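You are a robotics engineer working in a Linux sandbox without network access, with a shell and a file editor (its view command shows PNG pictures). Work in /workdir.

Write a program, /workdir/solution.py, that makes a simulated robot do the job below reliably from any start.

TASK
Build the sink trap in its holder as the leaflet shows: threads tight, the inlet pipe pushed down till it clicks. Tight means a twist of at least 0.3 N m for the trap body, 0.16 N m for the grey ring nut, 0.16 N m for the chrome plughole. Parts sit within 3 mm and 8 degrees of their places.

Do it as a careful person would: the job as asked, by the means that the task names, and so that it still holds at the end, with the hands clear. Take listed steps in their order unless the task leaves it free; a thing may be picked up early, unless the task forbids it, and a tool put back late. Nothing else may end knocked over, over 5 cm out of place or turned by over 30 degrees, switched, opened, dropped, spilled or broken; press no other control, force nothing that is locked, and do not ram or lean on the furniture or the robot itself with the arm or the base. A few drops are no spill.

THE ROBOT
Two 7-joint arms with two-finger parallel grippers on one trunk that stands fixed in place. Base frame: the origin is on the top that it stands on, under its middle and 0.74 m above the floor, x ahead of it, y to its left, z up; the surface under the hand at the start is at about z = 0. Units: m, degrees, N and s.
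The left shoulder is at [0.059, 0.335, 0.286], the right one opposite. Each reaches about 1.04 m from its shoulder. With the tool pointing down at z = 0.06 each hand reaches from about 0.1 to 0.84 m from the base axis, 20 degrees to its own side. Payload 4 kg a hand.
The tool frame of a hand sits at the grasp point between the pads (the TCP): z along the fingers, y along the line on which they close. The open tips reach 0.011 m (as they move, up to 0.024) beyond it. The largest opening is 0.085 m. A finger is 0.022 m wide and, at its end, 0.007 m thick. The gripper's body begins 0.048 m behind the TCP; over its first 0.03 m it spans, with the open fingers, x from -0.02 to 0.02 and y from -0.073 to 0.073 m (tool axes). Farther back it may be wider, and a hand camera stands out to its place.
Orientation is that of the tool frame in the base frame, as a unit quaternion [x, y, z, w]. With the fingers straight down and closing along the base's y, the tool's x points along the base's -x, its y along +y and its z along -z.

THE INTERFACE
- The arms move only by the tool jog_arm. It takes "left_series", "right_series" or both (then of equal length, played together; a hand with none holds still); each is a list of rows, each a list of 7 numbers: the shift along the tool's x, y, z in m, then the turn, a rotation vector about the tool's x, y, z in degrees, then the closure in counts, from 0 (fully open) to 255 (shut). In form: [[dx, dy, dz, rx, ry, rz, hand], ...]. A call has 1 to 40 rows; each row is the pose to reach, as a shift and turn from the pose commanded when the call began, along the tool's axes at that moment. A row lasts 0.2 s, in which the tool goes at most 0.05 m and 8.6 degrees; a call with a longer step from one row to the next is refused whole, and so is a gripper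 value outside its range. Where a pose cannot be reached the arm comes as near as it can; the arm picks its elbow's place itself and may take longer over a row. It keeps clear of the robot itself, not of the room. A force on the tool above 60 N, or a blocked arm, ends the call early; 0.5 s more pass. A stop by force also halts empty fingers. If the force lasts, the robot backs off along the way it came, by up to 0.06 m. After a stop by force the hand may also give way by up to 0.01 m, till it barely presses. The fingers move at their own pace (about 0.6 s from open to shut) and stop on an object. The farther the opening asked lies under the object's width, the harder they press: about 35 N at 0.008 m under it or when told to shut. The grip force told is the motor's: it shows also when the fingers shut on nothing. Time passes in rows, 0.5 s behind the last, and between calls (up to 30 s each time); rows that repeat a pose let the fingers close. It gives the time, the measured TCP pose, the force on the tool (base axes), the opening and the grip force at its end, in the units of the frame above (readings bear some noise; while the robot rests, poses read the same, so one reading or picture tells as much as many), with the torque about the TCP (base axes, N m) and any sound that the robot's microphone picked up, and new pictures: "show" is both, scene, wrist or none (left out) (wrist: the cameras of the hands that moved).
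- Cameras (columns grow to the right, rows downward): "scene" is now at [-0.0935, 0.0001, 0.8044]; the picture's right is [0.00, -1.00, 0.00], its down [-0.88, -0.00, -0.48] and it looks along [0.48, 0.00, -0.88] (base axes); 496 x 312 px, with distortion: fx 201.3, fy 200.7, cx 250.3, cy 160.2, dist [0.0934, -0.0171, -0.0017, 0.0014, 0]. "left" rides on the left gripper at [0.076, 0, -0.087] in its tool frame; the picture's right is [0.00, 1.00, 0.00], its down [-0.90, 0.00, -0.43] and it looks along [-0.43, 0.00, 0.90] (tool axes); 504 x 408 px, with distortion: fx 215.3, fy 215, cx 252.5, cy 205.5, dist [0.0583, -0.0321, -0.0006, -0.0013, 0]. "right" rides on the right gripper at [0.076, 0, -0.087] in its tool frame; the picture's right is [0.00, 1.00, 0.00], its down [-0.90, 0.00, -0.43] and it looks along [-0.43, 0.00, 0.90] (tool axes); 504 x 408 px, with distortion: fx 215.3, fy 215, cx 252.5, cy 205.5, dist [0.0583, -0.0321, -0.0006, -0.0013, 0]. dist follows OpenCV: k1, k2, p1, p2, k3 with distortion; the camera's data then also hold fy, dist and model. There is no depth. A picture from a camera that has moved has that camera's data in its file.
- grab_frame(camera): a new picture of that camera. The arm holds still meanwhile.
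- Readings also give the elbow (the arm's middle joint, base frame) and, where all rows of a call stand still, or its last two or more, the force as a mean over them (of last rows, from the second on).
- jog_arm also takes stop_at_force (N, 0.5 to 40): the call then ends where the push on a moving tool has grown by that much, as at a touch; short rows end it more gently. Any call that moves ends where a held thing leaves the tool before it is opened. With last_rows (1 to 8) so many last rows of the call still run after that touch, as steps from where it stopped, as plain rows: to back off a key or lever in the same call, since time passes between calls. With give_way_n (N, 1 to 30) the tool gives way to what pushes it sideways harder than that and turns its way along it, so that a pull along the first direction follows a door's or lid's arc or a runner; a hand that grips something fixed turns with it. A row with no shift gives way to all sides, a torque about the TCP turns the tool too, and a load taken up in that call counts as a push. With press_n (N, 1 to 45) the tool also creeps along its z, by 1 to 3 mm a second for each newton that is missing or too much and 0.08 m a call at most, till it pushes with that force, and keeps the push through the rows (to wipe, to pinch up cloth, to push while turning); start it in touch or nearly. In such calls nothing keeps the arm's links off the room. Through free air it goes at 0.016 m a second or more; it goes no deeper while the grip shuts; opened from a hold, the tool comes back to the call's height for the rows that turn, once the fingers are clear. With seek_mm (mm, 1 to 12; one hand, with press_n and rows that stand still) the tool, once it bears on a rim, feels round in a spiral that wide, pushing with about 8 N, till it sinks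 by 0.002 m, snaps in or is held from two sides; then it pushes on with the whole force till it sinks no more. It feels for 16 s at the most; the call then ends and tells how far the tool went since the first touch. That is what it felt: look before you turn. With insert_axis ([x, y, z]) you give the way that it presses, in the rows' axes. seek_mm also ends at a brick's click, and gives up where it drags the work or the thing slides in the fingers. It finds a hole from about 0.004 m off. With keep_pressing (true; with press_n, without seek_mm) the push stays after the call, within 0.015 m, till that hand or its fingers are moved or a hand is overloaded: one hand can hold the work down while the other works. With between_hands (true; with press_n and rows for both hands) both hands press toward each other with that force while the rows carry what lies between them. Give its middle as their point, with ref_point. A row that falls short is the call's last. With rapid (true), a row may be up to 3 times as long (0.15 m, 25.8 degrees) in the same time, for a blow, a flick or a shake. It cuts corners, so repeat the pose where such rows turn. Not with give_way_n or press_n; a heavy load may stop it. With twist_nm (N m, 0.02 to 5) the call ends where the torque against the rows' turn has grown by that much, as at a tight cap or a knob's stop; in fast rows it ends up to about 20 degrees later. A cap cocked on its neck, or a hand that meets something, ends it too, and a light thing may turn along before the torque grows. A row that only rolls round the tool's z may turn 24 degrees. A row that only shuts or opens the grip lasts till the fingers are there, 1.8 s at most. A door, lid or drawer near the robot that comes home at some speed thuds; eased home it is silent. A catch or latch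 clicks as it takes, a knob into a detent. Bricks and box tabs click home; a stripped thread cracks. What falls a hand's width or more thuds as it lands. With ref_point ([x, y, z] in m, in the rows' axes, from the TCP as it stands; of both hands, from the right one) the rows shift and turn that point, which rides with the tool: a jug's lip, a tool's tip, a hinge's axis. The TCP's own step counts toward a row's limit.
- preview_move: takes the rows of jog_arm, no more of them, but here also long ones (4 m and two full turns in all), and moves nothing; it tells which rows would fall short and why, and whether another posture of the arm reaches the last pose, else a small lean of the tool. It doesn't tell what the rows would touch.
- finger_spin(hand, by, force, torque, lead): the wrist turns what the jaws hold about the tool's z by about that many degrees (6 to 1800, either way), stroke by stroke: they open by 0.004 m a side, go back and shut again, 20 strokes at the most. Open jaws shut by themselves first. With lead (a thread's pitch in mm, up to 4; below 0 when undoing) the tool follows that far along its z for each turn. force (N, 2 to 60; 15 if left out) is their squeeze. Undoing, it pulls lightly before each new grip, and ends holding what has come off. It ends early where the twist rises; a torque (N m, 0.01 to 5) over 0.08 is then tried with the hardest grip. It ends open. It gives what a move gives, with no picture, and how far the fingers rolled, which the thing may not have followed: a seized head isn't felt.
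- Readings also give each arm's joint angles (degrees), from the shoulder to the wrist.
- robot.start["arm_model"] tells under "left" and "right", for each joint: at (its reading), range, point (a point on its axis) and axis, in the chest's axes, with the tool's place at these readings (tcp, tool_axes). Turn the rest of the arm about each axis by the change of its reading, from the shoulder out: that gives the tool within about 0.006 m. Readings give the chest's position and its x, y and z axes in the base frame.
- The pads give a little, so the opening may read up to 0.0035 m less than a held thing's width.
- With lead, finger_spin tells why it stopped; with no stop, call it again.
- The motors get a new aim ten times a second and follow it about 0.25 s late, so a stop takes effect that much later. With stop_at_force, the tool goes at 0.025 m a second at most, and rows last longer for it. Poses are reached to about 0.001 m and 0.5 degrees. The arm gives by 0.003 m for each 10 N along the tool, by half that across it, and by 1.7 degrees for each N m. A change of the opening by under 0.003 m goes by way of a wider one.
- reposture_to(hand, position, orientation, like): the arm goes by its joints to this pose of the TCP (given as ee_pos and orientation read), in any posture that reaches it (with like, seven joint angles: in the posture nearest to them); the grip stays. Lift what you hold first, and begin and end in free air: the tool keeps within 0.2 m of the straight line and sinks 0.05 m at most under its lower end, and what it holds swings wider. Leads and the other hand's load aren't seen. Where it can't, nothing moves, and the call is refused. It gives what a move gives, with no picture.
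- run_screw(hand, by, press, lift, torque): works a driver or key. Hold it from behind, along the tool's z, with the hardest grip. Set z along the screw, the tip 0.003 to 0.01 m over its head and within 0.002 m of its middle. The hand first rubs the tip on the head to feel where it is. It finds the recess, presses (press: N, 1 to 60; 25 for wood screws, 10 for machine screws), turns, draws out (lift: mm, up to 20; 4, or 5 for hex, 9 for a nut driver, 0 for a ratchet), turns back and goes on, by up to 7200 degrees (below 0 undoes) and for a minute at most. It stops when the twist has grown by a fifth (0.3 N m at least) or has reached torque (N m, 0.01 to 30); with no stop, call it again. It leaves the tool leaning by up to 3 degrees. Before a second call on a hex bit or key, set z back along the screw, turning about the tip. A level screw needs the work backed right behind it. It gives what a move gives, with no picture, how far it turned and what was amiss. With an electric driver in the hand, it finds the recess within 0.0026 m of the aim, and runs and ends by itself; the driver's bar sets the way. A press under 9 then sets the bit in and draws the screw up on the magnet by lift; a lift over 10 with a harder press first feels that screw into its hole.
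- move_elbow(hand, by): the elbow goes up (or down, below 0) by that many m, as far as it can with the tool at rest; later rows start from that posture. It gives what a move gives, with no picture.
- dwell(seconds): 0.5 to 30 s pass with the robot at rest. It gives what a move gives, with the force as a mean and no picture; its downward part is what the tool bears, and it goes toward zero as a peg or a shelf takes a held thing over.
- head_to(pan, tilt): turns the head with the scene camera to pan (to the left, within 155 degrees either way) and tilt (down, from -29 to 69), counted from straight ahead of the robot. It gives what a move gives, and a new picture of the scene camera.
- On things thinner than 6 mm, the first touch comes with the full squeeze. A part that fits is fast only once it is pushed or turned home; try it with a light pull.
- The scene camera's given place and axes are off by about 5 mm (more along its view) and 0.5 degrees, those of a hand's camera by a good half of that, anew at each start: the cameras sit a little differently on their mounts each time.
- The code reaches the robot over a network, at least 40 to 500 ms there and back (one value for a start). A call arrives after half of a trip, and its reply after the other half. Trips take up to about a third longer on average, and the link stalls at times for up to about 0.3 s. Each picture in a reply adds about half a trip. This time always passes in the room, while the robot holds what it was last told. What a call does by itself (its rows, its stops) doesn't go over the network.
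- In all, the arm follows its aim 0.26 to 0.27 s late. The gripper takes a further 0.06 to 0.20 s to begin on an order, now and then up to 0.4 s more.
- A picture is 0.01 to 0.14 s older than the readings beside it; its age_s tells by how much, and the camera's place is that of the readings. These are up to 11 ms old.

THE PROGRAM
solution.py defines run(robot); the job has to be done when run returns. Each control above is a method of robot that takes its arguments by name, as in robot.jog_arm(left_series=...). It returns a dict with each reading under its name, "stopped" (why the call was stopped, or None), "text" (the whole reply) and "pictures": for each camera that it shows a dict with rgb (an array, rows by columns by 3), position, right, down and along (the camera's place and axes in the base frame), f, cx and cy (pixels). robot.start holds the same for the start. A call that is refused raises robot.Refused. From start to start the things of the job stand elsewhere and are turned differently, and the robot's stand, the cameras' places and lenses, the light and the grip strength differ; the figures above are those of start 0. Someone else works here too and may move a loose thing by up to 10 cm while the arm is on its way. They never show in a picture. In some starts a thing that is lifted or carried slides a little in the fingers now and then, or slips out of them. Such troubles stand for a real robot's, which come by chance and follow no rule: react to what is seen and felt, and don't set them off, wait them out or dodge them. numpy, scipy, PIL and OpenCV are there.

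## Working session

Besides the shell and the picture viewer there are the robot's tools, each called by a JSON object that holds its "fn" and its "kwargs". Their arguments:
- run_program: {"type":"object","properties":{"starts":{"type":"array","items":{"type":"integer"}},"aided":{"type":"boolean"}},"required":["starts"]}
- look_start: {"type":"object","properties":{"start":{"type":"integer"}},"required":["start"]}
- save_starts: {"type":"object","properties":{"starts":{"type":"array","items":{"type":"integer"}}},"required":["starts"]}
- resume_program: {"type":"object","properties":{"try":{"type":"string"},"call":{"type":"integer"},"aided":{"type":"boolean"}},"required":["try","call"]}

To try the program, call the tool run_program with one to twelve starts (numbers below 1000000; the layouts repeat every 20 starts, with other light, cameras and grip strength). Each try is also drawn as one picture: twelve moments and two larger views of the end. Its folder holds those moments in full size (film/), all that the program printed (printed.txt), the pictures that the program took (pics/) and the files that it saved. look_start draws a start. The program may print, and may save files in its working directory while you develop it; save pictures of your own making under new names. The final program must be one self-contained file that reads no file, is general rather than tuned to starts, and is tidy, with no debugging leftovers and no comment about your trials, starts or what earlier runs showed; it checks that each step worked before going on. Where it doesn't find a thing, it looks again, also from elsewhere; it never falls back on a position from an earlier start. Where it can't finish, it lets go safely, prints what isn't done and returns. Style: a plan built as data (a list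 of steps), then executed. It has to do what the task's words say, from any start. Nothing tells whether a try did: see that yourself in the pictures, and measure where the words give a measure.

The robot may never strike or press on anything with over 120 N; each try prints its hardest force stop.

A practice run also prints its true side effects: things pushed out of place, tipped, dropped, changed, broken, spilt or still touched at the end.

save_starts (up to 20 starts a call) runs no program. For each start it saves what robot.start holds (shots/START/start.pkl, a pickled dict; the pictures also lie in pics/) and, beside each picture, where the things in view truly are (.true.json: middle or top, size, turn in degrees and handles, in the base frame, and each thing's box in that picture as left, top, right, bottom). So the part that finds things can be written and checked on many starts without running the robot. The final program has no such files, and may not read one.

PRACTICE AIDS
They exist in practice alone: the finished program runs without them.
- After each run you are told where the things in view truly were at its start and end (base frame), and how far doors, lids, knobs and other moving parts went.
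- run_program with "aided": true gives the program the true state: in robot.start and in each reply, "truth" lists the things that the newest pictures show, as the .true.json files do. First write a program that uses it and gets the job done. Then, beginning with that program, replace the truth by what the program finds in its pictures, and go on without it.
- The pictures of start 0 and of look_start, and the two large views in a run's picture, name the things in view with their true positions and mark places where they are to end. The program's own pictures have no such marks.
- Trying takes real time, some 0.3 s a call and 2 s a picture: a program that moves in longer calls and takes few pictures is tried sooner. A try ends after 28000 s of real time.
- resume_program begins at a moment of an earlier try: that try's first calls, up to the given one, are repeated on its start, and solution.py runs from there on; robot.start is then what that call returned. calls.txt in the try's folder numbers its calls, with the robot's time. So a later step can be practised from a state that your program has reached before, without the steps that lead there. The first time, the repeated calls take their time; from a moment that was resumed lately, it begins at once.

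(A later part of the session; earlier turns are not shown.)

View /workdir/pics/t.png

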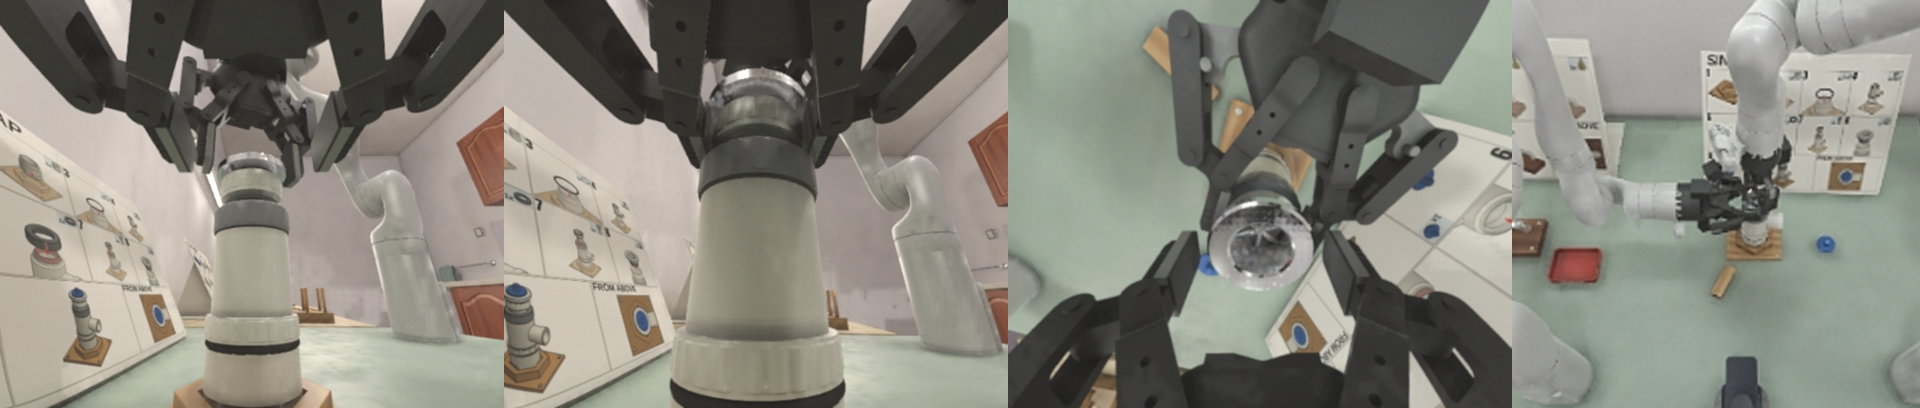

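```bash
cd /workdir && ls && cat dev/lib0.py dev/kin.py dev/lib1.py dev/util.py
```

```text
dev
pics
runs
shots
solution.py
start0
tab.py
import numpy as np, cv2, json, pickle, math
from scipy.spatial.transform import Rotation as Rot

def down(yaw=0.0, pitch=0.0):
    base = np.array([[-1.,0,0],[0,1,0],[0,0,-1]])
    return Rot.from_euler('z',yaw,degrees=True).as_matrix() @ Rot.from_euler('y',-pitch,degrees=True).as_matrix() @ base

class Bot:
    def __init__(s, robot):
        s.r=robot; s.last=robot.start; s.grip={'left':0,'right':0}; s.n=0
    def pose(s,h):
        return np.array(s.last[h+'_ee_pos'],float), Rot.from_quat(s.last[h+'_orientation']).as_matrix()
    def say(s,tag,h):
        L=s.last
        print(tag,h,'t',L['time'],'p',L[h+'_ee_pos'],'q',L[h+'_orientation'],'F',L[h+'_contact_force'],'T',L[h+'_torque'],'gap',L[h+'_finger_gap'],L[h+'_finger_force'],'J',L[h+'_joint angles'],'stop',L['stopped'])
        extra=[l for l in L['text'].split('\n') if not l.startswith(('left_','right_','time','chest','head'))]
        if extra: print('     ',' / '.join(extra))
    def move(s,h,p,R=None,grip=None,step=0.04,astep=8.0,**kw):
        p0,R0=s.pose(h)
        if R is None: R=R0
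        if grip is not None: s.grip[h]=grip
        d=R0.T@(np.array(p)-p0); rv=Rot.from_matrix(R0.T@R).as_rotvec(degrees=True)
        n=max(1,int(math.ceil(max(np.linalg.norm(d)/step,np.linalg.norm(rv)/astep))))
        rows=[[*(d*k/n),*(rv*k/n),s.grip[h]] for k in range(1,n+1)]
        rows=[[float(x) for x in r] for r in rows]
        s.last=s.r.jog_arm(**{h+'_series':rows[:40]},**kw)
        s.say('move',h)
        if n>40 and not s.last['stopped']: return s.move(h,p,R,grip,step,astep,**kw)
        return s.last
    def snap(s,cam,name):
        r=s.r.grab_frame(camera=cam)
        pic=r['pictures'][cam]
        pickle.dump({'pic':pic,'truth':r.get('truth'),'last':{k:v for k,v in s.last.items() if k!='pictures'}},open(f'{name}.pkl','wb'))
        return pic
    def look(s,h,campos,R):
        return s.move(h,np.array(campos)-R@np.array([0.076,0,-0.087]),R)
class Kin:
    def __init__(s, start, h):
        m=start['arm_model'][h]
        s.at=np.array(m['at']); s.rng=np.array(m['range']); s.pt=np.array(m['point']); s.ax=np.array(m['axis'])
        s.ax/=np.linalg.norm(s.ax,axis=1)[:,None]
        s.tcp=np.array(m['tcp']); s.R=np.array(m['tool_axes']).T
        s.C=np.array(start['chest axes']).T; s.c=np.array(start['chest position'])
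    def fk(s,q):
        R=s.C.copy(); t=s.c.copy(); pts=[]; axs=[]
        for i in range(7):
            pts.append(R@s.pt[i]+t); axs.append(R@s.ax[i])
            Ri=Rot.from_rotvec(s.ax[i]*math.radians(q[i]-s.at[i])).as_matrix()
            t=t+R@(s.pt[i]-Ri@s.pt[i]); R=R@Ri
        return R@s.tcp+t, R@s.R, np.array(pts), np.array(axs)
    def ik(s,p,R,q0,iters=60,pull=0.3):
        q=np.array(q0,float)
        for it in range(iters):
            t,Rt,pts,axs=s.fk(q)
            e=np.r_[p-t,0.3*Rot.from_matrix(R@Rt.T).as_rotvec()]
            J=np.vstack([np.cross(axs,t-pts).T,0.3*axs.T])
            Jp=J.T@np.linalg.inv(J@J.T+1e-5*np.eye(6))
            g=np.zeros(7); g[2]=-math.radians(q[2])
            dq=Jp@e+(pull if it<iters-8 else 0)*(np.eye(7)-Jp@J)@g
            dq=np.degrees(dq); dq*=min(1,15/max(np.abs(dq).max(),1e-9))
            q=np.clip(q+dq,s.rng[:,0],s.rng[:,1])
        return q,np.linalg.norm(e)
def yaw_of(R):
    return math.degrees(math.atan2(-R[1,0],-R[0,0]))
class Bot2(Bot):
    def __init__(s,robot,model):
        Bot.__init__(s,robot); s.kin={h:Kin(model,h) for h in ('left','right')}
        s.quiet=False
    def say(s,tag,h):
        L=s.last
        p,R=s.pose(h)
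        tilt=np.degrees([R[0,2],R[1,2]])
        if not s.quiet or L['stopped']:
            print(f"{tag} {h[0]} t{L['time']} p{L[h+'_ee_pos']} yaw{s.yaw(h):.1f} tilt{tilt.round(1)} F{L[h+'_contact_force']} T{L[h+'_torque']} g{L[h+'_finger_gap']}/{L[h+'_finger_force']} J{[round(x) for x in L[h+'_joint angles']]}")
        extra=[l for l in L['text'].split('\n') if not l.startswith(('left_','right_','time','chest','head','left joints allow','right joints allow','truth'))]
        if extra: print('     ',' / '.join(extra))
    def yaw(s,h):
        y=yaw_of(s.pose(h)[1]); q=s.last[h+'_joint angles']
        p=s.pose(h)[0]; sg=1 if h=='right' else -1
        q1=math.degrees(math.atan2(sg*p[1]+0.33,p[0]-0.06))
        guess=sg*(q[6]-180+q1)
        return y+360*round((guess-y)/360)
    def go(s,h,p,yaw=None,grip=None,step=0.04,astep=8.0,fine=0,**kw):
        if grip is not None: s.grip[h]=grip
        if yaw is None: yaw=s.yaw(h)
        while True:
            p0,R0=s.pose(h); y0=s.yaw(h)
            E=Rot.from_matrix(R0@down(y0).T).as_rotvec()
            n=max(1,int(math.ceil(max(np.linalg.norm(np.array(p)-p0)/step,(abs(yaw-y0)+np.degrees(np.linalg.norm(E)))/astep))))
            m=min(n,40,max(1,int(170/max(abs(yaw-y0)/n,1e-6))))
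            rows=[]
            for k in range(1,m+1):
                f=k/n; R=Rot.from_rotvec(E*(1-f)).as_matrix()@down(y0+f*(yaw-y0))
                rows.append([float(x) for x in [*(R0.T@(np.array(p)-p0)*f),*Rot.from_matrix(R0.T@R).as_rotvec(degrees=True),s.grip[h]]])
            s.last=s.r.jog_arm(**{h+'_series':rows},**kw); s.say('go',h)
            if m==n or s.last['stopped']: break
        for i in range(fine): s.go(h,p,yaw)
    def rel(s,h,rows,**kw):
        rr=[[float(x) for x in (list(r)+[0]*6)[:6]]+[float(r[6]) if len(r)>6 else s.grip[h]] for r in rows]
        s.grip[h]=rr[-1][6]
        s.last=s.r.jog_arm(**{h+'_series':rr},**kw); s.say('rel',h)
    def hand(s,h,g,n=1):
        s.grip[h]=g; s.rel(h,[[0]]*n)
    def call(s,name,h,**kw):
        s.last=getattr(s.r,name)(hand=h,**kw); s.say(name,h)
    def posture(s,h,p,R,q0):
        q,e=s.kin[h].ik(np.array(p),R,q0)
        print('ik',q.round(0),round(e,4))
        s.call('reposture_to',h,position=[float(x) for x in p],orientation=[float(x) for x in Rot.from_matrix(R).as_quat()],like=[float(x) for x in q])
    def truth(s,names=None,cam='scene'):
        r=s.r.grab_frame(camera=cam)
        T={t['name']:t for t in r['truth']}
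        for n in names or []:
            if n in T: print('   TRUTH',n,T[n]['centre'],'yaw',T[n]['yaw'],'tilt',T[n]['tilt'],T[n]['foot_top_z'], {k:v for k,v in T[n].items() if k not in ('name','centre','yaw','tilt','foot_top_z','size','box')})
            else: print('   TRUTH',n,'not seen')
        return T
def counts(w): return float(np.clip(255*(1-w/0.085),0,255))
def tip(w): return 0.011+0.0572*(math.sqrt(1-((w/2-0.0056)/0.0572)**2)-0.764)
def observe(b,h,cam,pitch=65):
    sg=1 if h=='right' else -1
    R=down(sg*90,pitch); b.look(h,cam,R)

def axis_of(t):
    q=np.array(t['centre'],float)
    if t['name']=='trap body':
        a=math.radians(t['yaw']); q[:2]-=0.014*np.array([math.cos(a),math.sin(a)])
    return q
def pick(b,h,n,w,ztip,yaw,T,zs=0.14,sq=0.010):
    t=T[n]; p=axis_of(t); top=t['foot_top_z'][1]
    yf=yaw if callable(yaw) else (lambda t: yaw)
    qq=b.quiet; b.quiet=True
    b.go(h,[p[0],p[1],zs],yf(t),grip=counts(w+0.020))
    for k in range(3):
        b.go(h,[p[0],p[1],top+0.03],yf(t))
        t=b.truth([n],h)[n]; q=axis_of(t)
        if np.linalg.norm(q-p)<0.003: break
        p=q
    b.go(h,[p[0],p[1],ztip+tip(w)],yf(t))
    b.hand(h,counts(w-sq),3)
    off=b.pose(h)[0]-np.array([p[0],p[1],t['foot_top_z'][0]])
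    b.go(h,[p[0],p[1],zs])
    print('picked',n,b.last[h+'_finger_gap'],b.last[h+'_finger_force'],off[2]); b.quiet=qq
    return off[2]
H=np.array([0.3670,-0.0297])
def screw(b,h,n,w,yaw0,span,thr,maxs=9,press=5):
    qq=b.quiet; b.quiet=True; tot=0
    for k in range(maxs):
        y0=b.yaw(h); z0=b.pose(h)[0][2]
        sp=y0-(yaw0-span); m=max(1,int(round(sp/12)))
        b.rel(h,[[0,0,0,0,0,sp*i/m] for i in range(1,m+1)],press_n=press,twist_nm=thr)
        tot+=y0-b.yaw(h); L=b.last
        print('stroke',k,'t',L['time'],'tot %.0f'%tot,'p',L[h+'_ee_pos'],'dz %.4f'%(b.pose(h)[0][2]-z0),L[h+'_contact_force'],L[h+'_torque'],L[h+'_finger_gap'])
        b.truth([n],h)
        if L['stopped']: break
        z=b.pose(h)[0][2]
        b.hand(h,counts(w+0.012),1)
        b.go(h,[*H,z],yaw0)
        b.hand(h,counts(w-0.010),2)
    b.quiet=qq
def curve(b,h,n,d=3):
    qq=b.quiet; b.quiet=True
    for k in range(n):
        b.rel(h,[[0,0,0,0,0,d]]*4)
        print(round(b.yaw(h),1),b.last[h+'_torque'][2],end=' | ')
    print(); b.quiet=qq
import pickle,cv2,numpy as np
def proj(pic,P):
    P=np.atleast_2d(P)-pic['position']
    x=P@pic['right']/(P@pic['along']); y=P@pic['down']/(P@pic['along'])
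    k1,k2,p1,p2,k3=pic['dist']; r2=x*x+y*y; g=1+k1*r2+k2*r2*r2
    xd=x*g+2*p1*x*y+p2*(r2+2*x*x); yd=y*g+p1*(r2+2*y*y)+2*p2*x*y
    return np.stack([pic['f']*xd+pic['cx'],pic['fy']*yd+pic['cy']],1)
def crop(pic,P,half=60,scale=5,flip=True):
    u,v=proj(pic,P)[0]
    M=np.array([[1/scale,0,u-half],[0,1/scale,v-half]])
    im=cv2.warpAffine(pic['rgb'][:,:,::-1].copy(),M,(2*half*scale,2*half*scale),flags=cv2.INTER_CUBIC|cv2.WARP_INVERSE_MAP)
    return im[::-1,::-1].copy() if flip else im
def grid(ims,n):
    ims=list(ims)
    while len(ims)%n: ims.append(np.zeros_like(ims[0]))
    return np.vstack([np.hstack(ims[i:i+n]) for i in range(0,len(ims),n)])
def side(pic,c,half=0.05,res=0.00022):
    n=int(2*half/res); g=(np.arange(n)+.5)*res-half
    v=np.array(c)-pic['position']; v[2]=0; v/=np.linalg.norm(v); r=np.cross(v,[0,0,1])
    Z,U=np.meshgrid(-g,g,indexing='ij')
    P=np.array(c)+U.reshape(-1,1)*r+Z.reshape(-1,1)*np.array([0,0,1])
    uv=proj(pic,P).astype(np.float32)
    im=cv2.remap(pic['rgb'][:,:,::-1].copy(),uv[:,0].reshape(n,n),uv[:,1].reshape(n,n),cv2.INTER_CUBIC)
    for k in range(-9,10):
        t=int((half+k*0.01)/res)
        cv2.line(im,(t,0),(t,8 if k else 16),(0,255,255)); cv2.line(im,(0,t),(8 if k else 16,t),(0,255,255)); cv2.line(im,(t,n-1),(t,n-9 if k else n-17),(0,255,255)); cv2.line(im,(n-1,t),(n-9 if k else n-17,t),(0,255,255))
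    return im
def ortho(pic,c,z,half=0.08,res=0.0002):
    n=int(2*half/res); g=(np.arange(n)+.5)*res-half
    X,Y=np.meshgrid(c[0]-g,c[1]-g,indexing='ij')
    uv=proj(pic,np.stack([X.ravel(),Y.ravel(),np.full(X.size,z)],1)).astype(np.float32)
    return cv2.remap(pic['rgb'][:,:,::-1].copy(),uv[:,0].reshape(n,n),uv[:,1].reshape(n,n),cv2.INTER_CUBIC)
def L(run,n):
    import glob
    return pickle.load(open(glob.glob(f'/workdir/runs/{run:03d}_*')[0]+f'/{n}.pkl','rb'))
```

```bash
cd /workdir && cat dev/e14.py && cat tab.py && python tab.py | head -150; ls runs; ls shots/0 shots/0/pics; cat shots/0/pics/000_scene.true.json | head -c 3000
```

```text
def run(robot):
    b=Bot2(robot,robot.start); h='right'; o='left'; b.quiet=True
    n='chrome plughole'; b.grip[h]=counts(0.048)
    b.rel(h,[[0,0,0,0,0,12*i] for i in range(1,13)],press_n=5); b.truth([n,'inlet pipe'],h)
    z=b.pose(h)[0][2]
    b.hand(h,counts(0.07),2)
    b.quiet=False
    b.go(h,[*H,z+0.002],-70)
    R=down(-90,88)
    b.move(o,[H[0],H[1]+0.09,0.16],down(-90,75))
    b.move(o,[H[0],H[1]+0.07,0.1465],R)
    b.move(o,[H[0],H[1]+0.07,0.1465],R,grip=counts(0.07))
    b.snap(o,'h0')
    b.move(o,[H[0],H[1]+0.005,0.1465],R,step=0.01,stop_at_force=6)
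    b.hand(o,counts(0.039),3); b.truth([n,'inlet pipe','trap bottom'],h)
    b.snap(o,'h1'); b.snap(h,'h1r'); b.snap('scene','h1s')
    b.rel(o,[[0,0,0.0,-1,0,0],[0,0,0,-2,0,0],[0,0,0,-3,0,0]],ref_point=[0,0,0.005]); b.truth([n,'inlet pipe','trap bottom'],h)
    b.hand(h,counts(0.048),3); b.quiet=True
    for k in range(16):
        b.rel(h,[[0,0,0,0,0,1.5],[0,0,0,0,0,3]]+[[0,0,0,0,0,3]]*3)
        L=b.last
        print(round(b.yaw(h),1),L[h+'_torque'],L[h+'_contact_force'],L[o+'_torque'],L[o+'_contact_force'],round(b.yaw(o),1))
        if L[h+'_torque'][2]>0.45: break
    b.truth([n,'inlet pipe','trap bottom'],h)
import json,pickle
names=["trap bottom","black sealing ring","red seal","blue stopper","trap body","grey ring nut","inlet pipe","chrome plughole","trap leaflet"]
allnames=set()
for s in range(20):
    T={}
    for c in ['scene','left','right']:
        for t in json.load(open(f'shots/{s}/pics/000_{c}.true.json'))['things']:
            T[t['name']]=t; allnames.add(t['name'])
    st=pickle.load(open(f'shots/{s}/start.pkl','rb'))
    print(s,' | '.join(f"{n.split()[0][:3]}{n.split()[-1][:3]} {T[n]['centre'][0]:.3f} {T[n]['centre'][1]:+.3f} {T[n]['centre'][2]:.3f} {T[n]['yaw']:+.0f}" if n in T else n+' none' for n in names))
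    print('    ',st['head pan, tilt'],st['chest position'],st['left_ee_pos'],st['right_ee_pos'], st['pictures']['scene']['position'], [(n,T[n]['centre']) for n in T if n not in names and n not in ('seal rest',)])
print(allnames)
0 trabot 0.401 +0.115 0.026 -4 | blarin 0.260 +0.038 0.012 -116 | redsea 0.243 +0.147 0.006 -42 | blusto 0.349 -0.192 0.014 +151 | trabod 0.488 +0.224 0.036 -7 | grenut 0.272 -0.132 0.009 -175 | inlpip 0.179 -0.251 0.036 +103 | chrplu 0.268 -0.226 0.014 -169 | tralea 0.593 -0.127 0.133 -93
     [0.1, 61.6] [0.0001, -0.0, 0.2858] [0.4114, 0.2057, 0.2991] [0.5098, -0.1886, 0.2442] [-9.350e-02  1.000e-04  8.044e-01] [('red scrap tray', [0.298, 0.36, 0.009]), ('cross handle', [0.368, 0.54, 0.142]), ('brass tap head', [0.368, 0.54, 0.111]), ('tap leaflet', [0.631, 0.52, 0.133])]
1 trabot 0.351 +0.223 0.026 -49 | blarin 0.265 +0.072 0.012 -108 | redsea 0.474 +0.116 0.006 -98 | blusto 0.248 -0.192 0.014 -118 | trabod 0.159 +0.050 0.036 +106 | grenut 0.196 -0.072 0.009 +122 | inlpip 0.322 -0.177 0.036 +168 | chrplu 0.473 -0.135 0.014 -149 | tralea 0.631 -0.050 0.133 -91
     [16.0, 68.4] [-0.0, 0.0, 0.2859] [0.5225, 0.2546, 0.2483] [0.4352, -0.1489, 0.3232] [-0.1045  0.0158  0.797 ] [('tap leaflet', [0.631, 0.52, 0.133]), ('cross handle', [0.368, 0.54, 0.142]), ('red scrap tray', [0.298, 0.36, 0.009]), ('brass tap head', [0.368, 0.54, 0.111])]
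2 trabot 0.240 -0.005 0.026 -61 | blarin 0.307 +0.116 0.012 -113 | redsea 0.251 +0.250 0.006 +127 | blusto 0.169 -0.222 0.014 -20 | trabod 0.462 +0.202 0.036 +130 | grenut 0.437 +0.079 0.009 -72 | inlpip 0.421 -0.195 0.036 +72 | chrplu 0.306 -0.138 0.014 +151 | tralea 0.631 -0.044 0.133 -90
     [14.3, 62.0] [0.0001, 0.0001, 0.286] [0.4569, 0.2946, 0.2942] [0.4397, -0.1351, 0.2834] [-0.096   0.0163  0.8039] [('cross handle', [0.368, 0.54, 0.142]), ('brass tap head', [0.368, 0.54, 0.111]), ('red scrap tray', [0.298, 0.36, 0.009]), ('tap leaflet', [0.631, 0.52, 0.133])]
3 trabot 0.255 -0.258 0.026 -80 | blarin 0.320 +0.018 0.012 -119 | redsea 0.373 +0.117 0.006 +158 | blusto 0.258 -0.129 0.014 +97 | trabod 0.134 +0.027 0.036 -127 | grenut 0.369 -0.367 0.009 +171 | inlpip 0.409 -0.253 0.036 -49 | chrplu 0.451 +0.001 0.014 +89 | tralea 0.628 -0.214 0.133 -90
     [-34.0, 68.8] [-0.0001, -0.0002, 0.2859] [0.4562, 0.0588, 0.2439] [0.437, -0.3229, 0.2812] [-0.1125 -0.032   0.7966] [('red scrap tray', [0.298, 0.26, 0.009]), ('cross handle', [0.368, 0.44, 0.142]), ('brass tap head', [0.368, 0.44, 0.111]), ('tap leaflet', [0.632, 0.42, 0.133])]
4 trabot 0.267 -0.034 0.026 +48 | blarin 0.277 +0.110 0.012 -108 | redsea 0.221 +0.262 0.006 +129 | blusto 0.300 -0.292 0.014 -20 | trabod 0.394 +0.122 0.036 +164 | grenut 0.429 -0.160 0.009 +34 | inlpip 0.418 -0.256 0.036 -48 | chrplu 0.174 +0.048 0.014 +79 | tralea 0.627 -0.051 0.133 -90
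     [-1.5, 63.1] [-0.0, -0.0, 0.2859] [0.4824, 0.2503, 0.311] [0.4416, -0.1284, 0.2877] [-0.0955 -0.0017  0.8026] [('cross handle', [0.368, 0.54, 0.142]), ('red scrap tray', [0.298, 0.36, 0.009]), ('brass tap head', [0.368, 0.54, 0.111]), ('tap leaflet', [0.631, 0.52, 0.133])]
5 trabot 0.231 -0.194 0.026 +131 | blarin 0.334 +0.064 0.012 -57 | redsea 0.180 -0.027 0.006 -55 | blusto 0.388 -0.328 0.014 +23 | trabod 0.455 +0.192 0.036 -77 | grenut 0.472 -0.053 0.009 +127 | inlpip 0.383 -0.212 0.036 -19 | chrplu 0.349 -0.456 0.014 -111 | tralea 0.632 -0.141 0.133 -91
     [-21.4, 60.6] [-0.0001, 0.0001, 0.2858] [0.3633, 0.098, 0.3414] [0.3596, -0.2863, 0.331] [-0.0969 -0.0247  0.8056] [('red scrap tray', [0.298, 0.26, 0.009]), ('cross handle', [0.368, 0.44, 0.142]), ('brass tap head', [0.368, 0.44, 0.111])]
6 trabot 0.423 +0.294 0.026 -13 | blarin 0.326 +0.132 0.012 -105 | redsea 0.123 +0.133 0.006 +11 | blusto 0.394 -0.152 0.014 +68 | trabod 0.436 +0.137 0.036 -90 | grenut 0.128 -0.187 0.009 +59 | inlpip 0.355 -0.296 0.036 +177 | chrplu 0.174 -0.012 0.014 +108 | tralea 0.620 -0.145 0.133 -89
     [2.1, 67.7] [0.0, 0.0001, 0.2858] [0.4672, 0.2781, 0.251] [0.4329, -0.1552, 0.3059] [-0.1014  0.0021  0.7977] [('cross handle', [0.368, 0.54, 0.142]), ('red scrap tray', [0.298, 0.36, 0.009]), ('brass tap head', [0.368, 0.54, 0.111]), ('tap leaflet', [0.632, 0.52, 0.133])]
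7 trabot 0.161 +0.100 0.026 -21 | blarin 0.282 +0.138 0.012 -69 | redsea 0.226 -0.085 0.006 -107 | blusto 0.443 -0.219 0.014 -153 | trabod 0.403 +0.135 0.036 -105 | grenut 0.398 -0.122 0.009 +71 | inlpip 0.489 -0.082 0.036 -91 | chrplu 0.277 -0.261 0.014 -68 | tralea 0.632 -0.030 0.133 -90
     [-15.3, 68.8] [-0.0001, -0.0002, 0.286] [0.4738, 0.2658, 0.295] [0.4343, -0.151, 0.3387] [-0.1048 -0.0151  0.7966] [('cross handle', [0.368, 0.54, 0.142]), ('brass tap head', [0.368, 0.54, 0.111]), ('red scrap tray', [0.298, 0.36, 0.009]), ('tap leaflet', [0.632, 0.52, 0.133])]
8 trabot 0.278 -0.146 0.026 -98 | blarin 0.215 +0.176 0.012 -100 | redsea 0.213 +0.291 0.006 +153 | blusto 0.158 -0.293 0.014 +62 | trabod 0.324 +0.170 0.036 +50 | grenut 0.083 +0.111 0.009 -7 | inlpip 0.384 -0.110 0.036 -9 | chrplu 0.000 -0.102 0.014 +12 | tralea 0.532 +0.020 0.133 -90
     [19.8, 68.8] [-0.0001, 0.0, 0.2858] [0.4547, 0.298, 0.2569] [0.4426, -0.1252, 0.2918] [-0.1062  0.0193  0.7966] [('tap leaflet', [0.532, 0.57, 0.133]), ('cross handle', [0.268, 0.59, 0.142]), ('red scrap tray', [0.198, 0.41, 0.009]), ('brass tap head', [0.268, 0.59, 0.111])]
9 trabot 0.228 +0.002 0.026 +122 | blarin 0.335 +0.105 0.012 -123 | redsea 0.460 +0.231 0.006 +135 | blusto 0.118 -0.135 0.014 -98 | trabod 0.455 +0.084 0.036 +150 | grenut 0.272 -0.188 0.009 +79 | inlpip 0.149 -0.265 0.036 +50 | chrplu 0.381 -0.219 0.014 +53 | tralea 0.627 -0.036 0.133 -91
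     [-12.0, 63.8] [0.0002, -0.0, 0.2856] [0.4279, 0.168, 0.2605] [0.4293, -0.1642, 0.2885] [-0.0977 -0.0132  0.8019] [('red scrap tray', [0.298, 0.36, 0.009]), ('cross handle', [0.368, 0.54, 0.142]), ('brass tap head', [0.368, 0.54, 0.111]), ('tap leaflet', [0.632, 0.52, 0.133])]
10 trabot 0.409 +0.196 0.026 -72 | blarin 0.221 +0.026 0.012 -100 | redsea 0.306 +0.052 0.006 -79 | blusto 0.357 -0.225 0.014 +70 | trabod 0.304 +0.170 0.036 +99 | grenut 0.288 -0.299 0.009 -88 | inlpip 0.247 -0.059 0.036 -146 | chrplu 0.375 -0.334 0.014 +150 | tralea 0.611 -0.176 0.133 -88
     [15.0, 51.1] [-0.0, 0.0, 0.2859] [0.3639, 0.2813, 0.3415] [0.4489, -0.0994, 0.2949] [-0.0845  0.0202  0.8176] [('cross handle', [0.368, 0.49, 0.142]), ('brass tap head', [0.368, 0.49, 0.111]), ('red scrap tray', [0.298, 0.31, 0.009]), ('tap leaflet', [0.632, 0.47, 0.133])]
11 trabot 0.368 +0.266 0.026 +152 | blarin 0.338 +0.149 0.012 -77 | redsea 0.144 -0.042 0.006 +89 | blusto 0.146 +0.064 0.014 +173 | trabod 0.243 +0.251 0.036 -109 | grenut 0.419 -0.131 0.009 +140 | inlpip 0.290 -0.108 0.036 +145 | chrplu 0.313 -0.225 0.014 +171 | tralea 0.582 +0.020 0.133 -90
     [-14.7, 58.7] [0.0, -0.0, 0.2857] [0.4783, 0.452, 0.307] [0.4543, -0.0707, 0.2936] [-0.0923 -0.0178  0.8078] [('cross handle', [0.318, 0.59, 0.142]), ('tap leaflet', [0.582, 0.57, 0.133]), ('brass tap head', [0.318, 0.59, 0.111]), ('red scrap tray', [0.248, 0.41, 0.009])]
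12 trabot 0.229 +0.085 0.026 +86 | blarin 0.264 -0.011 0.012 -108 | redsea 0.349 +0.018 0.006 +160 | blusto 0.408 -0.254 0.014 -86 | trabod 0.389 +0.151 0.036 +2 | grenut 0.324 -0.254 0.009 +12 | inlpip 0.235 -0.121 0.036 +102 | chrplu 0.379 -0.409 0.014 +123 | tralea 0.600 -0.165 0.133 -88
     [-20.3, 68.8] [-0.0001, 0.0, 0.2857] [0.4296, 0.1641, 0.328] [0.4328, -0.1561, 0.2773] [-0.1063 -0.0199  0.7967] [('cross handle', [0.368, 0.44, 0.142]), ('red scrap tray', [0.298, 0.26, 0.009]), ('brass tap head', [0.368, 0.44, 0.111]), ('tap leaflet', [0.632, 0.42, 0.133])]
13 trabot 0.405 +0.128 0.026 -173 | blarin 0.348 +0.008 0.012 -98 | redsea 0.423 +0.048 0.006 -180 | blusto 0.199 -0.127 0.014 +176 | trabod 0.156 +0.053 0.036 +142 | grenut 0.283 -0.191 0.009 +0 | inlpip 0.358 -0.289 0.036 -71 | chrplu 0.443 -0.100 0.014 +119 | tralea 0.608 -0.100 0.133 -92
     [-16.5, 59.7] [-0.0, -0.0, 0.2859] [0.4469, 0.1085, 0.2668] [0.4709, -0.2715, 0.3378] [-0.094  -0.0196  0.8067] [('red scrap tray', [0.298, 0.26, 0.009]), ('cross handle', [0.368, 0.44, 0.142]), ('brass tap head', [0.368, 0.44, 0.111]), ('tap leaflet', [0.632, 0.42, 0.133])]
14 trabot 0.357 +0.143 0.026 -109 | blarin 0.278 +0.034 0.012 -75 | redsea 0.386 +0.067 0.006 -84 | blusto 0.236 -0.380 0.014 +11 | trabod 0.418 -0.021 0.036 +4 | grenut 0.344 -0.199 0.009 -107 | inlpip 0.187 -0.128 0.036 +152 | chrplu 0.187 -0.215 0.014 +155 | tralea 0.582 -0.080 0.133 -90
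     [-27.2, 66.6] [0.0002, 0.0001, 0.2859] [0.4969, 0.2205, 0.2526] [0.4925, -0.2302, 0.2711] [-0.1065 -0.0275  0.7989] [('tap leaflet', [0.582, 0.47, 0.133]), ('cross handle', [0.318, 0.49, 0.142]), ('brass tap head', [0.318, 0.49, 0.111]), ('red scrap tray', [0.248, 0.31, 0.009])]
15 trabot 0.418 +0.181 0.026 -158 | blarin 0.293 +0.131 0.012 -85 | redsea 0.214 +0.028 0.006 +18 | blusto 0.276 -0.103 0.014 -69 | trabod 0.382 +0.290 0.036 +174 | grenut 0.164 +0.151 0.009 +104 | inlpip 0.444 -0.085 0.036 -97 | chrplu 0.064 -0.094 0.014 +28 | tralea 0.628 +0.019 0.133 -91
     [19.1, 63.6] [0.0, 0.0001, 0.2859] [0.552, 0.4353, 0.2597] [0.3726, -0.0511, 0.339] [-0.0995  0.0209  0.8021] [('tap leaflet', [0.632, 0.57, 0.133]), ('brass tap head', [0.368, 0.59, 0.111]), ('red scrap tray', [0.298, 0.41, 0.009])]
16 trabot 0.247 -0.054 0.026 +103 | blarin 0.281 +0.106 0.012 -95 | redsea 0.216 +0.248 0.006 -75 | blusto 0.371 -0.158 0.014 -8 | trabod 0.392 +0.218 0.036 +65 | grenut 0.451 -0.059 0.009 +140 | inlpip 0.199 -0.252 0.036 -64 | chrplu 0.294 -0.371 0.014 -60 | tralea 0.622 -0.028 0.133 -93
     [-7.9, 63.2] [0.0, -0.0, 0.2858] [0.4766, 0.2613, 0.245] [0.4343, -0.1517, 0.3022] [-0.0962 -0.0089  0.8025] [('red scrap tray', [0.298, 0.36, 0.009]), ('cross handle', [0.368, 0.54, 0.142]), ('brass tap head', [0.368, 0.54, 0.111]), ('tap leaflet', [0.631, 0.52, 0.133])]
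17 trabot 0.194 -0.201 0.026 -52 | blarin 0.277 +0.137 0.012 -80 | redsea 0.323 +0.216 0.006 -11 | blusto 0.364 -0.293 0.014 +3 | trabod 0.406 +0.097 0.036 -37 | grenut 0.443 -0.146 0.009 +44 | inlpip 0.246 -0.034 0.036 +175 | chrplu 0.463 -0.264 0.014 +125 | tralea 0.631 -0.035 0.133 -89
     [-20.5, 52.7] [0.0001, -0.0, 0.2859] [0.4137, 0.2006, 0.2898] [0.5002, -0.2123, 0.2926] [-0.0882 -0.0268  0.8155] [('red scrap tray', [0.298, 0.36, 0.009]), ('cross handle', [0.368, 0.54, 0.142]), ('brass tap head', [0.368, 0.54, 0.111]), ('tap leaflet', [0.631, 0.52, 0.133])]
18 trabot 0.425 -0.234 0.026 -14 | blarin 0.173 -0.018 0.012 -124 | redsea 0.274 +0.055 0.006 +75 | blusto 0.302 -0.168 0.014 +80 | trabod 0.331 +0.158 0.036 -152 | grenut 0.198 -0.279 0.009 +55 | inlpip 0.332 -0.262 0.036 -108 | chrplu 0.449 -0.008 0.014 -78 | tralea 0.625 -0.059 0.133 -91
     [-6.3, 67.0] [-0.0, -0.0002, 0.286] [0.5377, 0.0781, 0.3276] [0.4776, -0.3879, 0.2944] [-0.1007 -0.0066  0.7984] [('dark peg', [0.258, -0.668, 0.065]), ('pale dowel', [0.208, -0.618, 0.049])]
19 trabot 0.411 -0.163 0.026 +13 | blarin 0.237 +0.072 0.012 -80 | redsea 0.142 +0.168 0.006 -87 | blusto 0.213 -0.045 0.014 +82 | trabod 0.362 +0.111 0.036 +43 | grenut 0.115 +0.008 0.009 +63 | inlpip 0.265 -0.286 0.036 +28 | chrplu 0.195 -0.135 0.014 -52 | tralea 0.576 -0.029 0.133 -90
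     [8.0, 68.8] [-0.0, -0.0002, 0.2858] [0.4364, 0.1449, 0.2816] [0.3701, -0.2735, 0.3414] [-0.1033  0.0079  0.7966] [('red scrap tray', [0.248, 0.31, 0.009]), ('cross handle', [0.318, 0.49, 0.142]), ('tap leaflet', [0.582, 0.47, 0.133]), ('brass tap head', [0.318, 0.49, 0.111])]
{'red seal', 'red scrap tray', 'blue stopper', 'grey ring nut', 'brass tap head', 'trap bottom', 'seal rest', 'dark peg', 'inlet pipe', 'trap leaflet', 'tap leaflet', 'cross handle', 'trap body', 'chrome plughole', 'black sealing ring', 'pale dowel'}
002_start1
003_start0
004_start0
005_start0
006_start0
007_start0
008_start0
009_start0
010_start0
011_start0
012_start0
013_start0
014_start0
015_start0
016_start0
017_start0
018_start0
019_start0
shots/0:
pics
start.pkl

shots/0/pics:
000_left.json
000_left.png
000_left.true.json
000_right.json
000_right.png
000_right.true.json
000_scene.json
000_scene.png
000_scene.true.json
{"time_s": 0.0, "things": [{"name": "trap bottom", "centre": [0.401, 0.115, 0.026], "size": [0.058, 0.058, 0.052], "yaw": -4.0, "tilt": 0, "foot_top_z": [0.0, 0.052], "box": [219, 138, 232, 153]}, {"name": "black sealing ring", "centre": [0.26, 0.038, 0.012], "size": [0.06, 0.06, 0.004], "yaw": -116.0, "tilt": 0, "foot_top_z": [0.01, 0.014], "box": [235, 168, 249, 181]}, {"name": "red seal", "centre": [0.243, 0.147, 0.006], "size": [0.04, 0.04, 0.011], "yaw": -42.0, "tilt": 0, "foot_top_z": [0.0, 0.011], "box": [211, 174, 221, 184]}, {"name": "blue stopper", "centre": [0.349, -0.192, 0.014], "size": [0.042, 0.042, 0.028], "yaw": 151.0, "tilt": 0, "foot_top_z": [0.0, 0.028], "box": [288, 152, 297, 161]}, {"name": "trap body", "centre": [0.488, 0.224, 0.036], "size": [0.088, 0.06, 0.072], "yaw": -7.0, "tilt": 0, "foot_top_z": [0.0, 0.072], "box": [195, 119, 210, 141]}, {"name":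 "grey ring nut", "centre": [0.272, -0.132, 0.009], "size": [0.057, 0.057, 0.018], "yaw": -175.0, "tilt": 0, "foot_top_z": [0.0, 0.018], "box": [274, 166, 288, 179]}, {"name": "inlet pipe", "centre": [0.179, -0.251, 0.036], "size": [0.049, 0.049, 0.072], "yaw": 103.0, "tilt": 0, "foot_top_z": [0.0, 0.072], "box": [307, 181, 323, 197]}, {"name": "chrome plughole", "centre": [0.268, -0.226, 0.014], "size": [0.059, 0.059, 0.027], "yaw": -169.0, "tilt": 0, "foot_top_z": [0.0, 0.027], "box": [297, 166, 311, 178]}, {"name": "trap leaflet", "centre": [0.593, -0.127, 0.133], "size": [0.42, 0.193, 0.265], "yaw": -93.0, "tilt": 0, "foot_top_z": [0.0, 0.265], "box": [230, 58, 336, 133]}, {"name": "red scrap tray", "centre": [0.298, 0.36, 0.009], "size": [0.1, 0.08, 0.018], "yaw": -90.0, "tilt": 0, "foot_top_z": [0.0, 0.018], "box": [154, 159, 181, 177]}, {"name": "seal rest", "centre": [0.26, 0.038, 0.005], "size": [0.024, 0.076, 0.01], "yaw": -116.0, "tilt": 0, "foot_top_z": [0.0, 0.01], "box": [235, 167, 248, 184]}, {"name": "cross handle", "centre": [0.368, 0.54, 0.142], "size": [0.056, 0.056, 0.019], "yaw": -90.0, "tilt": 0, "foot_top_z": [0.132, 0.151], "box": [102, 129, 119, 142]}, {"name": "brass tap head", "centre": [0.368, 0.54, 0.111], "size": [0.038, 0.038, 0.062], "yaw": -90.0, "tilt": 0, "foot_top_z": [0.08, 0.142], "box": [111, 137, 124, 148]}, {"name": "tap leaflet", "centre": [0.631, 0.52, 0.133], "size": [0.42, 0.193, 0.265], "yaw": -90.0, "tilt": 0, "foot_top_z": [0.0, 0.265], "box": [64, 50, 193, 125]}]}
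```

View /workdir/start0/pics/000_scene.png

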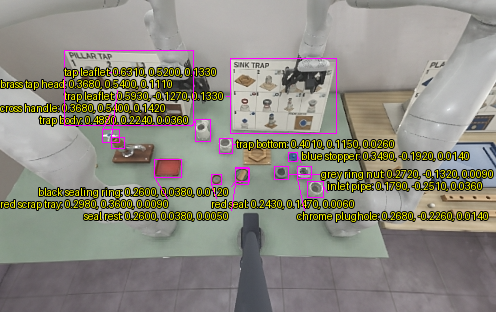

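```bash
cd /workdir && ls runs/004_start0 runs/005_start0 runs/019_start0 pics; python - <<'E'
import cv2,pickle,numpy as np,sys
sys.path.insert(0,'dev')
from util import *
ims=[]
for s in [0,3,8,11]:
    st=pickle.load(open(f'shots/{s}/start.pkl','rb'))
    ims.append(np.hstack([cv2.resize(st['pictures']['scene']['rgb'],(648,408)),st['pictures']['left']['rgb'],st['pictures']['right']['rgb']])[:,:,::-1])
cv2.imwrite('/tmp/a.png',np.vstack(ims))
E
```

```text
pics:
all_scene.png
l0.png
l1.png
p_obl.png
p_top.png
t.png
t2.png

runs/004_start0:
black_sealing_ring_obl.pkl
black_sealing_ring_top.pkl
blue_stopper_obl.pkl
blue_stopper_top.pkl
calls.txt
chrome_plughole_obl.pkl
chrome_plughole_top.pkl
film
film.png
grey_ring_nut_top.pkl
holder_obl.pkl
holder_top.pkl
inlet_pipe_obl.pkl
inlet_pipe_top.pkl
pics
printed.txt
red_seal_obl.pkl
red_seal_top.pkl
solution.py
trap_body_obl.pkl
trap_body_top.pkl
trap_bottom_obl.pkl
trap_bottom_top.pkl

runs/005_start0:
black_sealing_ring_held.pkl
black_sealing_ring_pre.pkl
black_sealing_ring_side.pkl
blue_stopper_held.pkl
blue_stopper_pre.pkl
blue_stopper_side.pkl
calls.txt
chrome_plughole_held.pkl
chrome_plughole_pre.pkl
chrome_plughole_side.pkl
film
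film.png
grey_ring_nut_held.pkl
grey_ring_nut_pre.pkl
grey_ring_nut_side.pkl
pics
printed.txt
red_seal_held.pkl
red_seal_pre.pkl
red_seal_side.pkl
solution.py
trap_body_held.pkl
trap_body_pre.pkl
trap_body_side.pkl
trap_bottom_held.pkl
trap_bottom_pre.pkl
trap_bottom_side.pkl

runs/019_start0:
calls.txt
film
film.png
h0.pkl
h1.pkl
h1r.pkl
h1s.pkl
pics
printed.txt
solution.py
```

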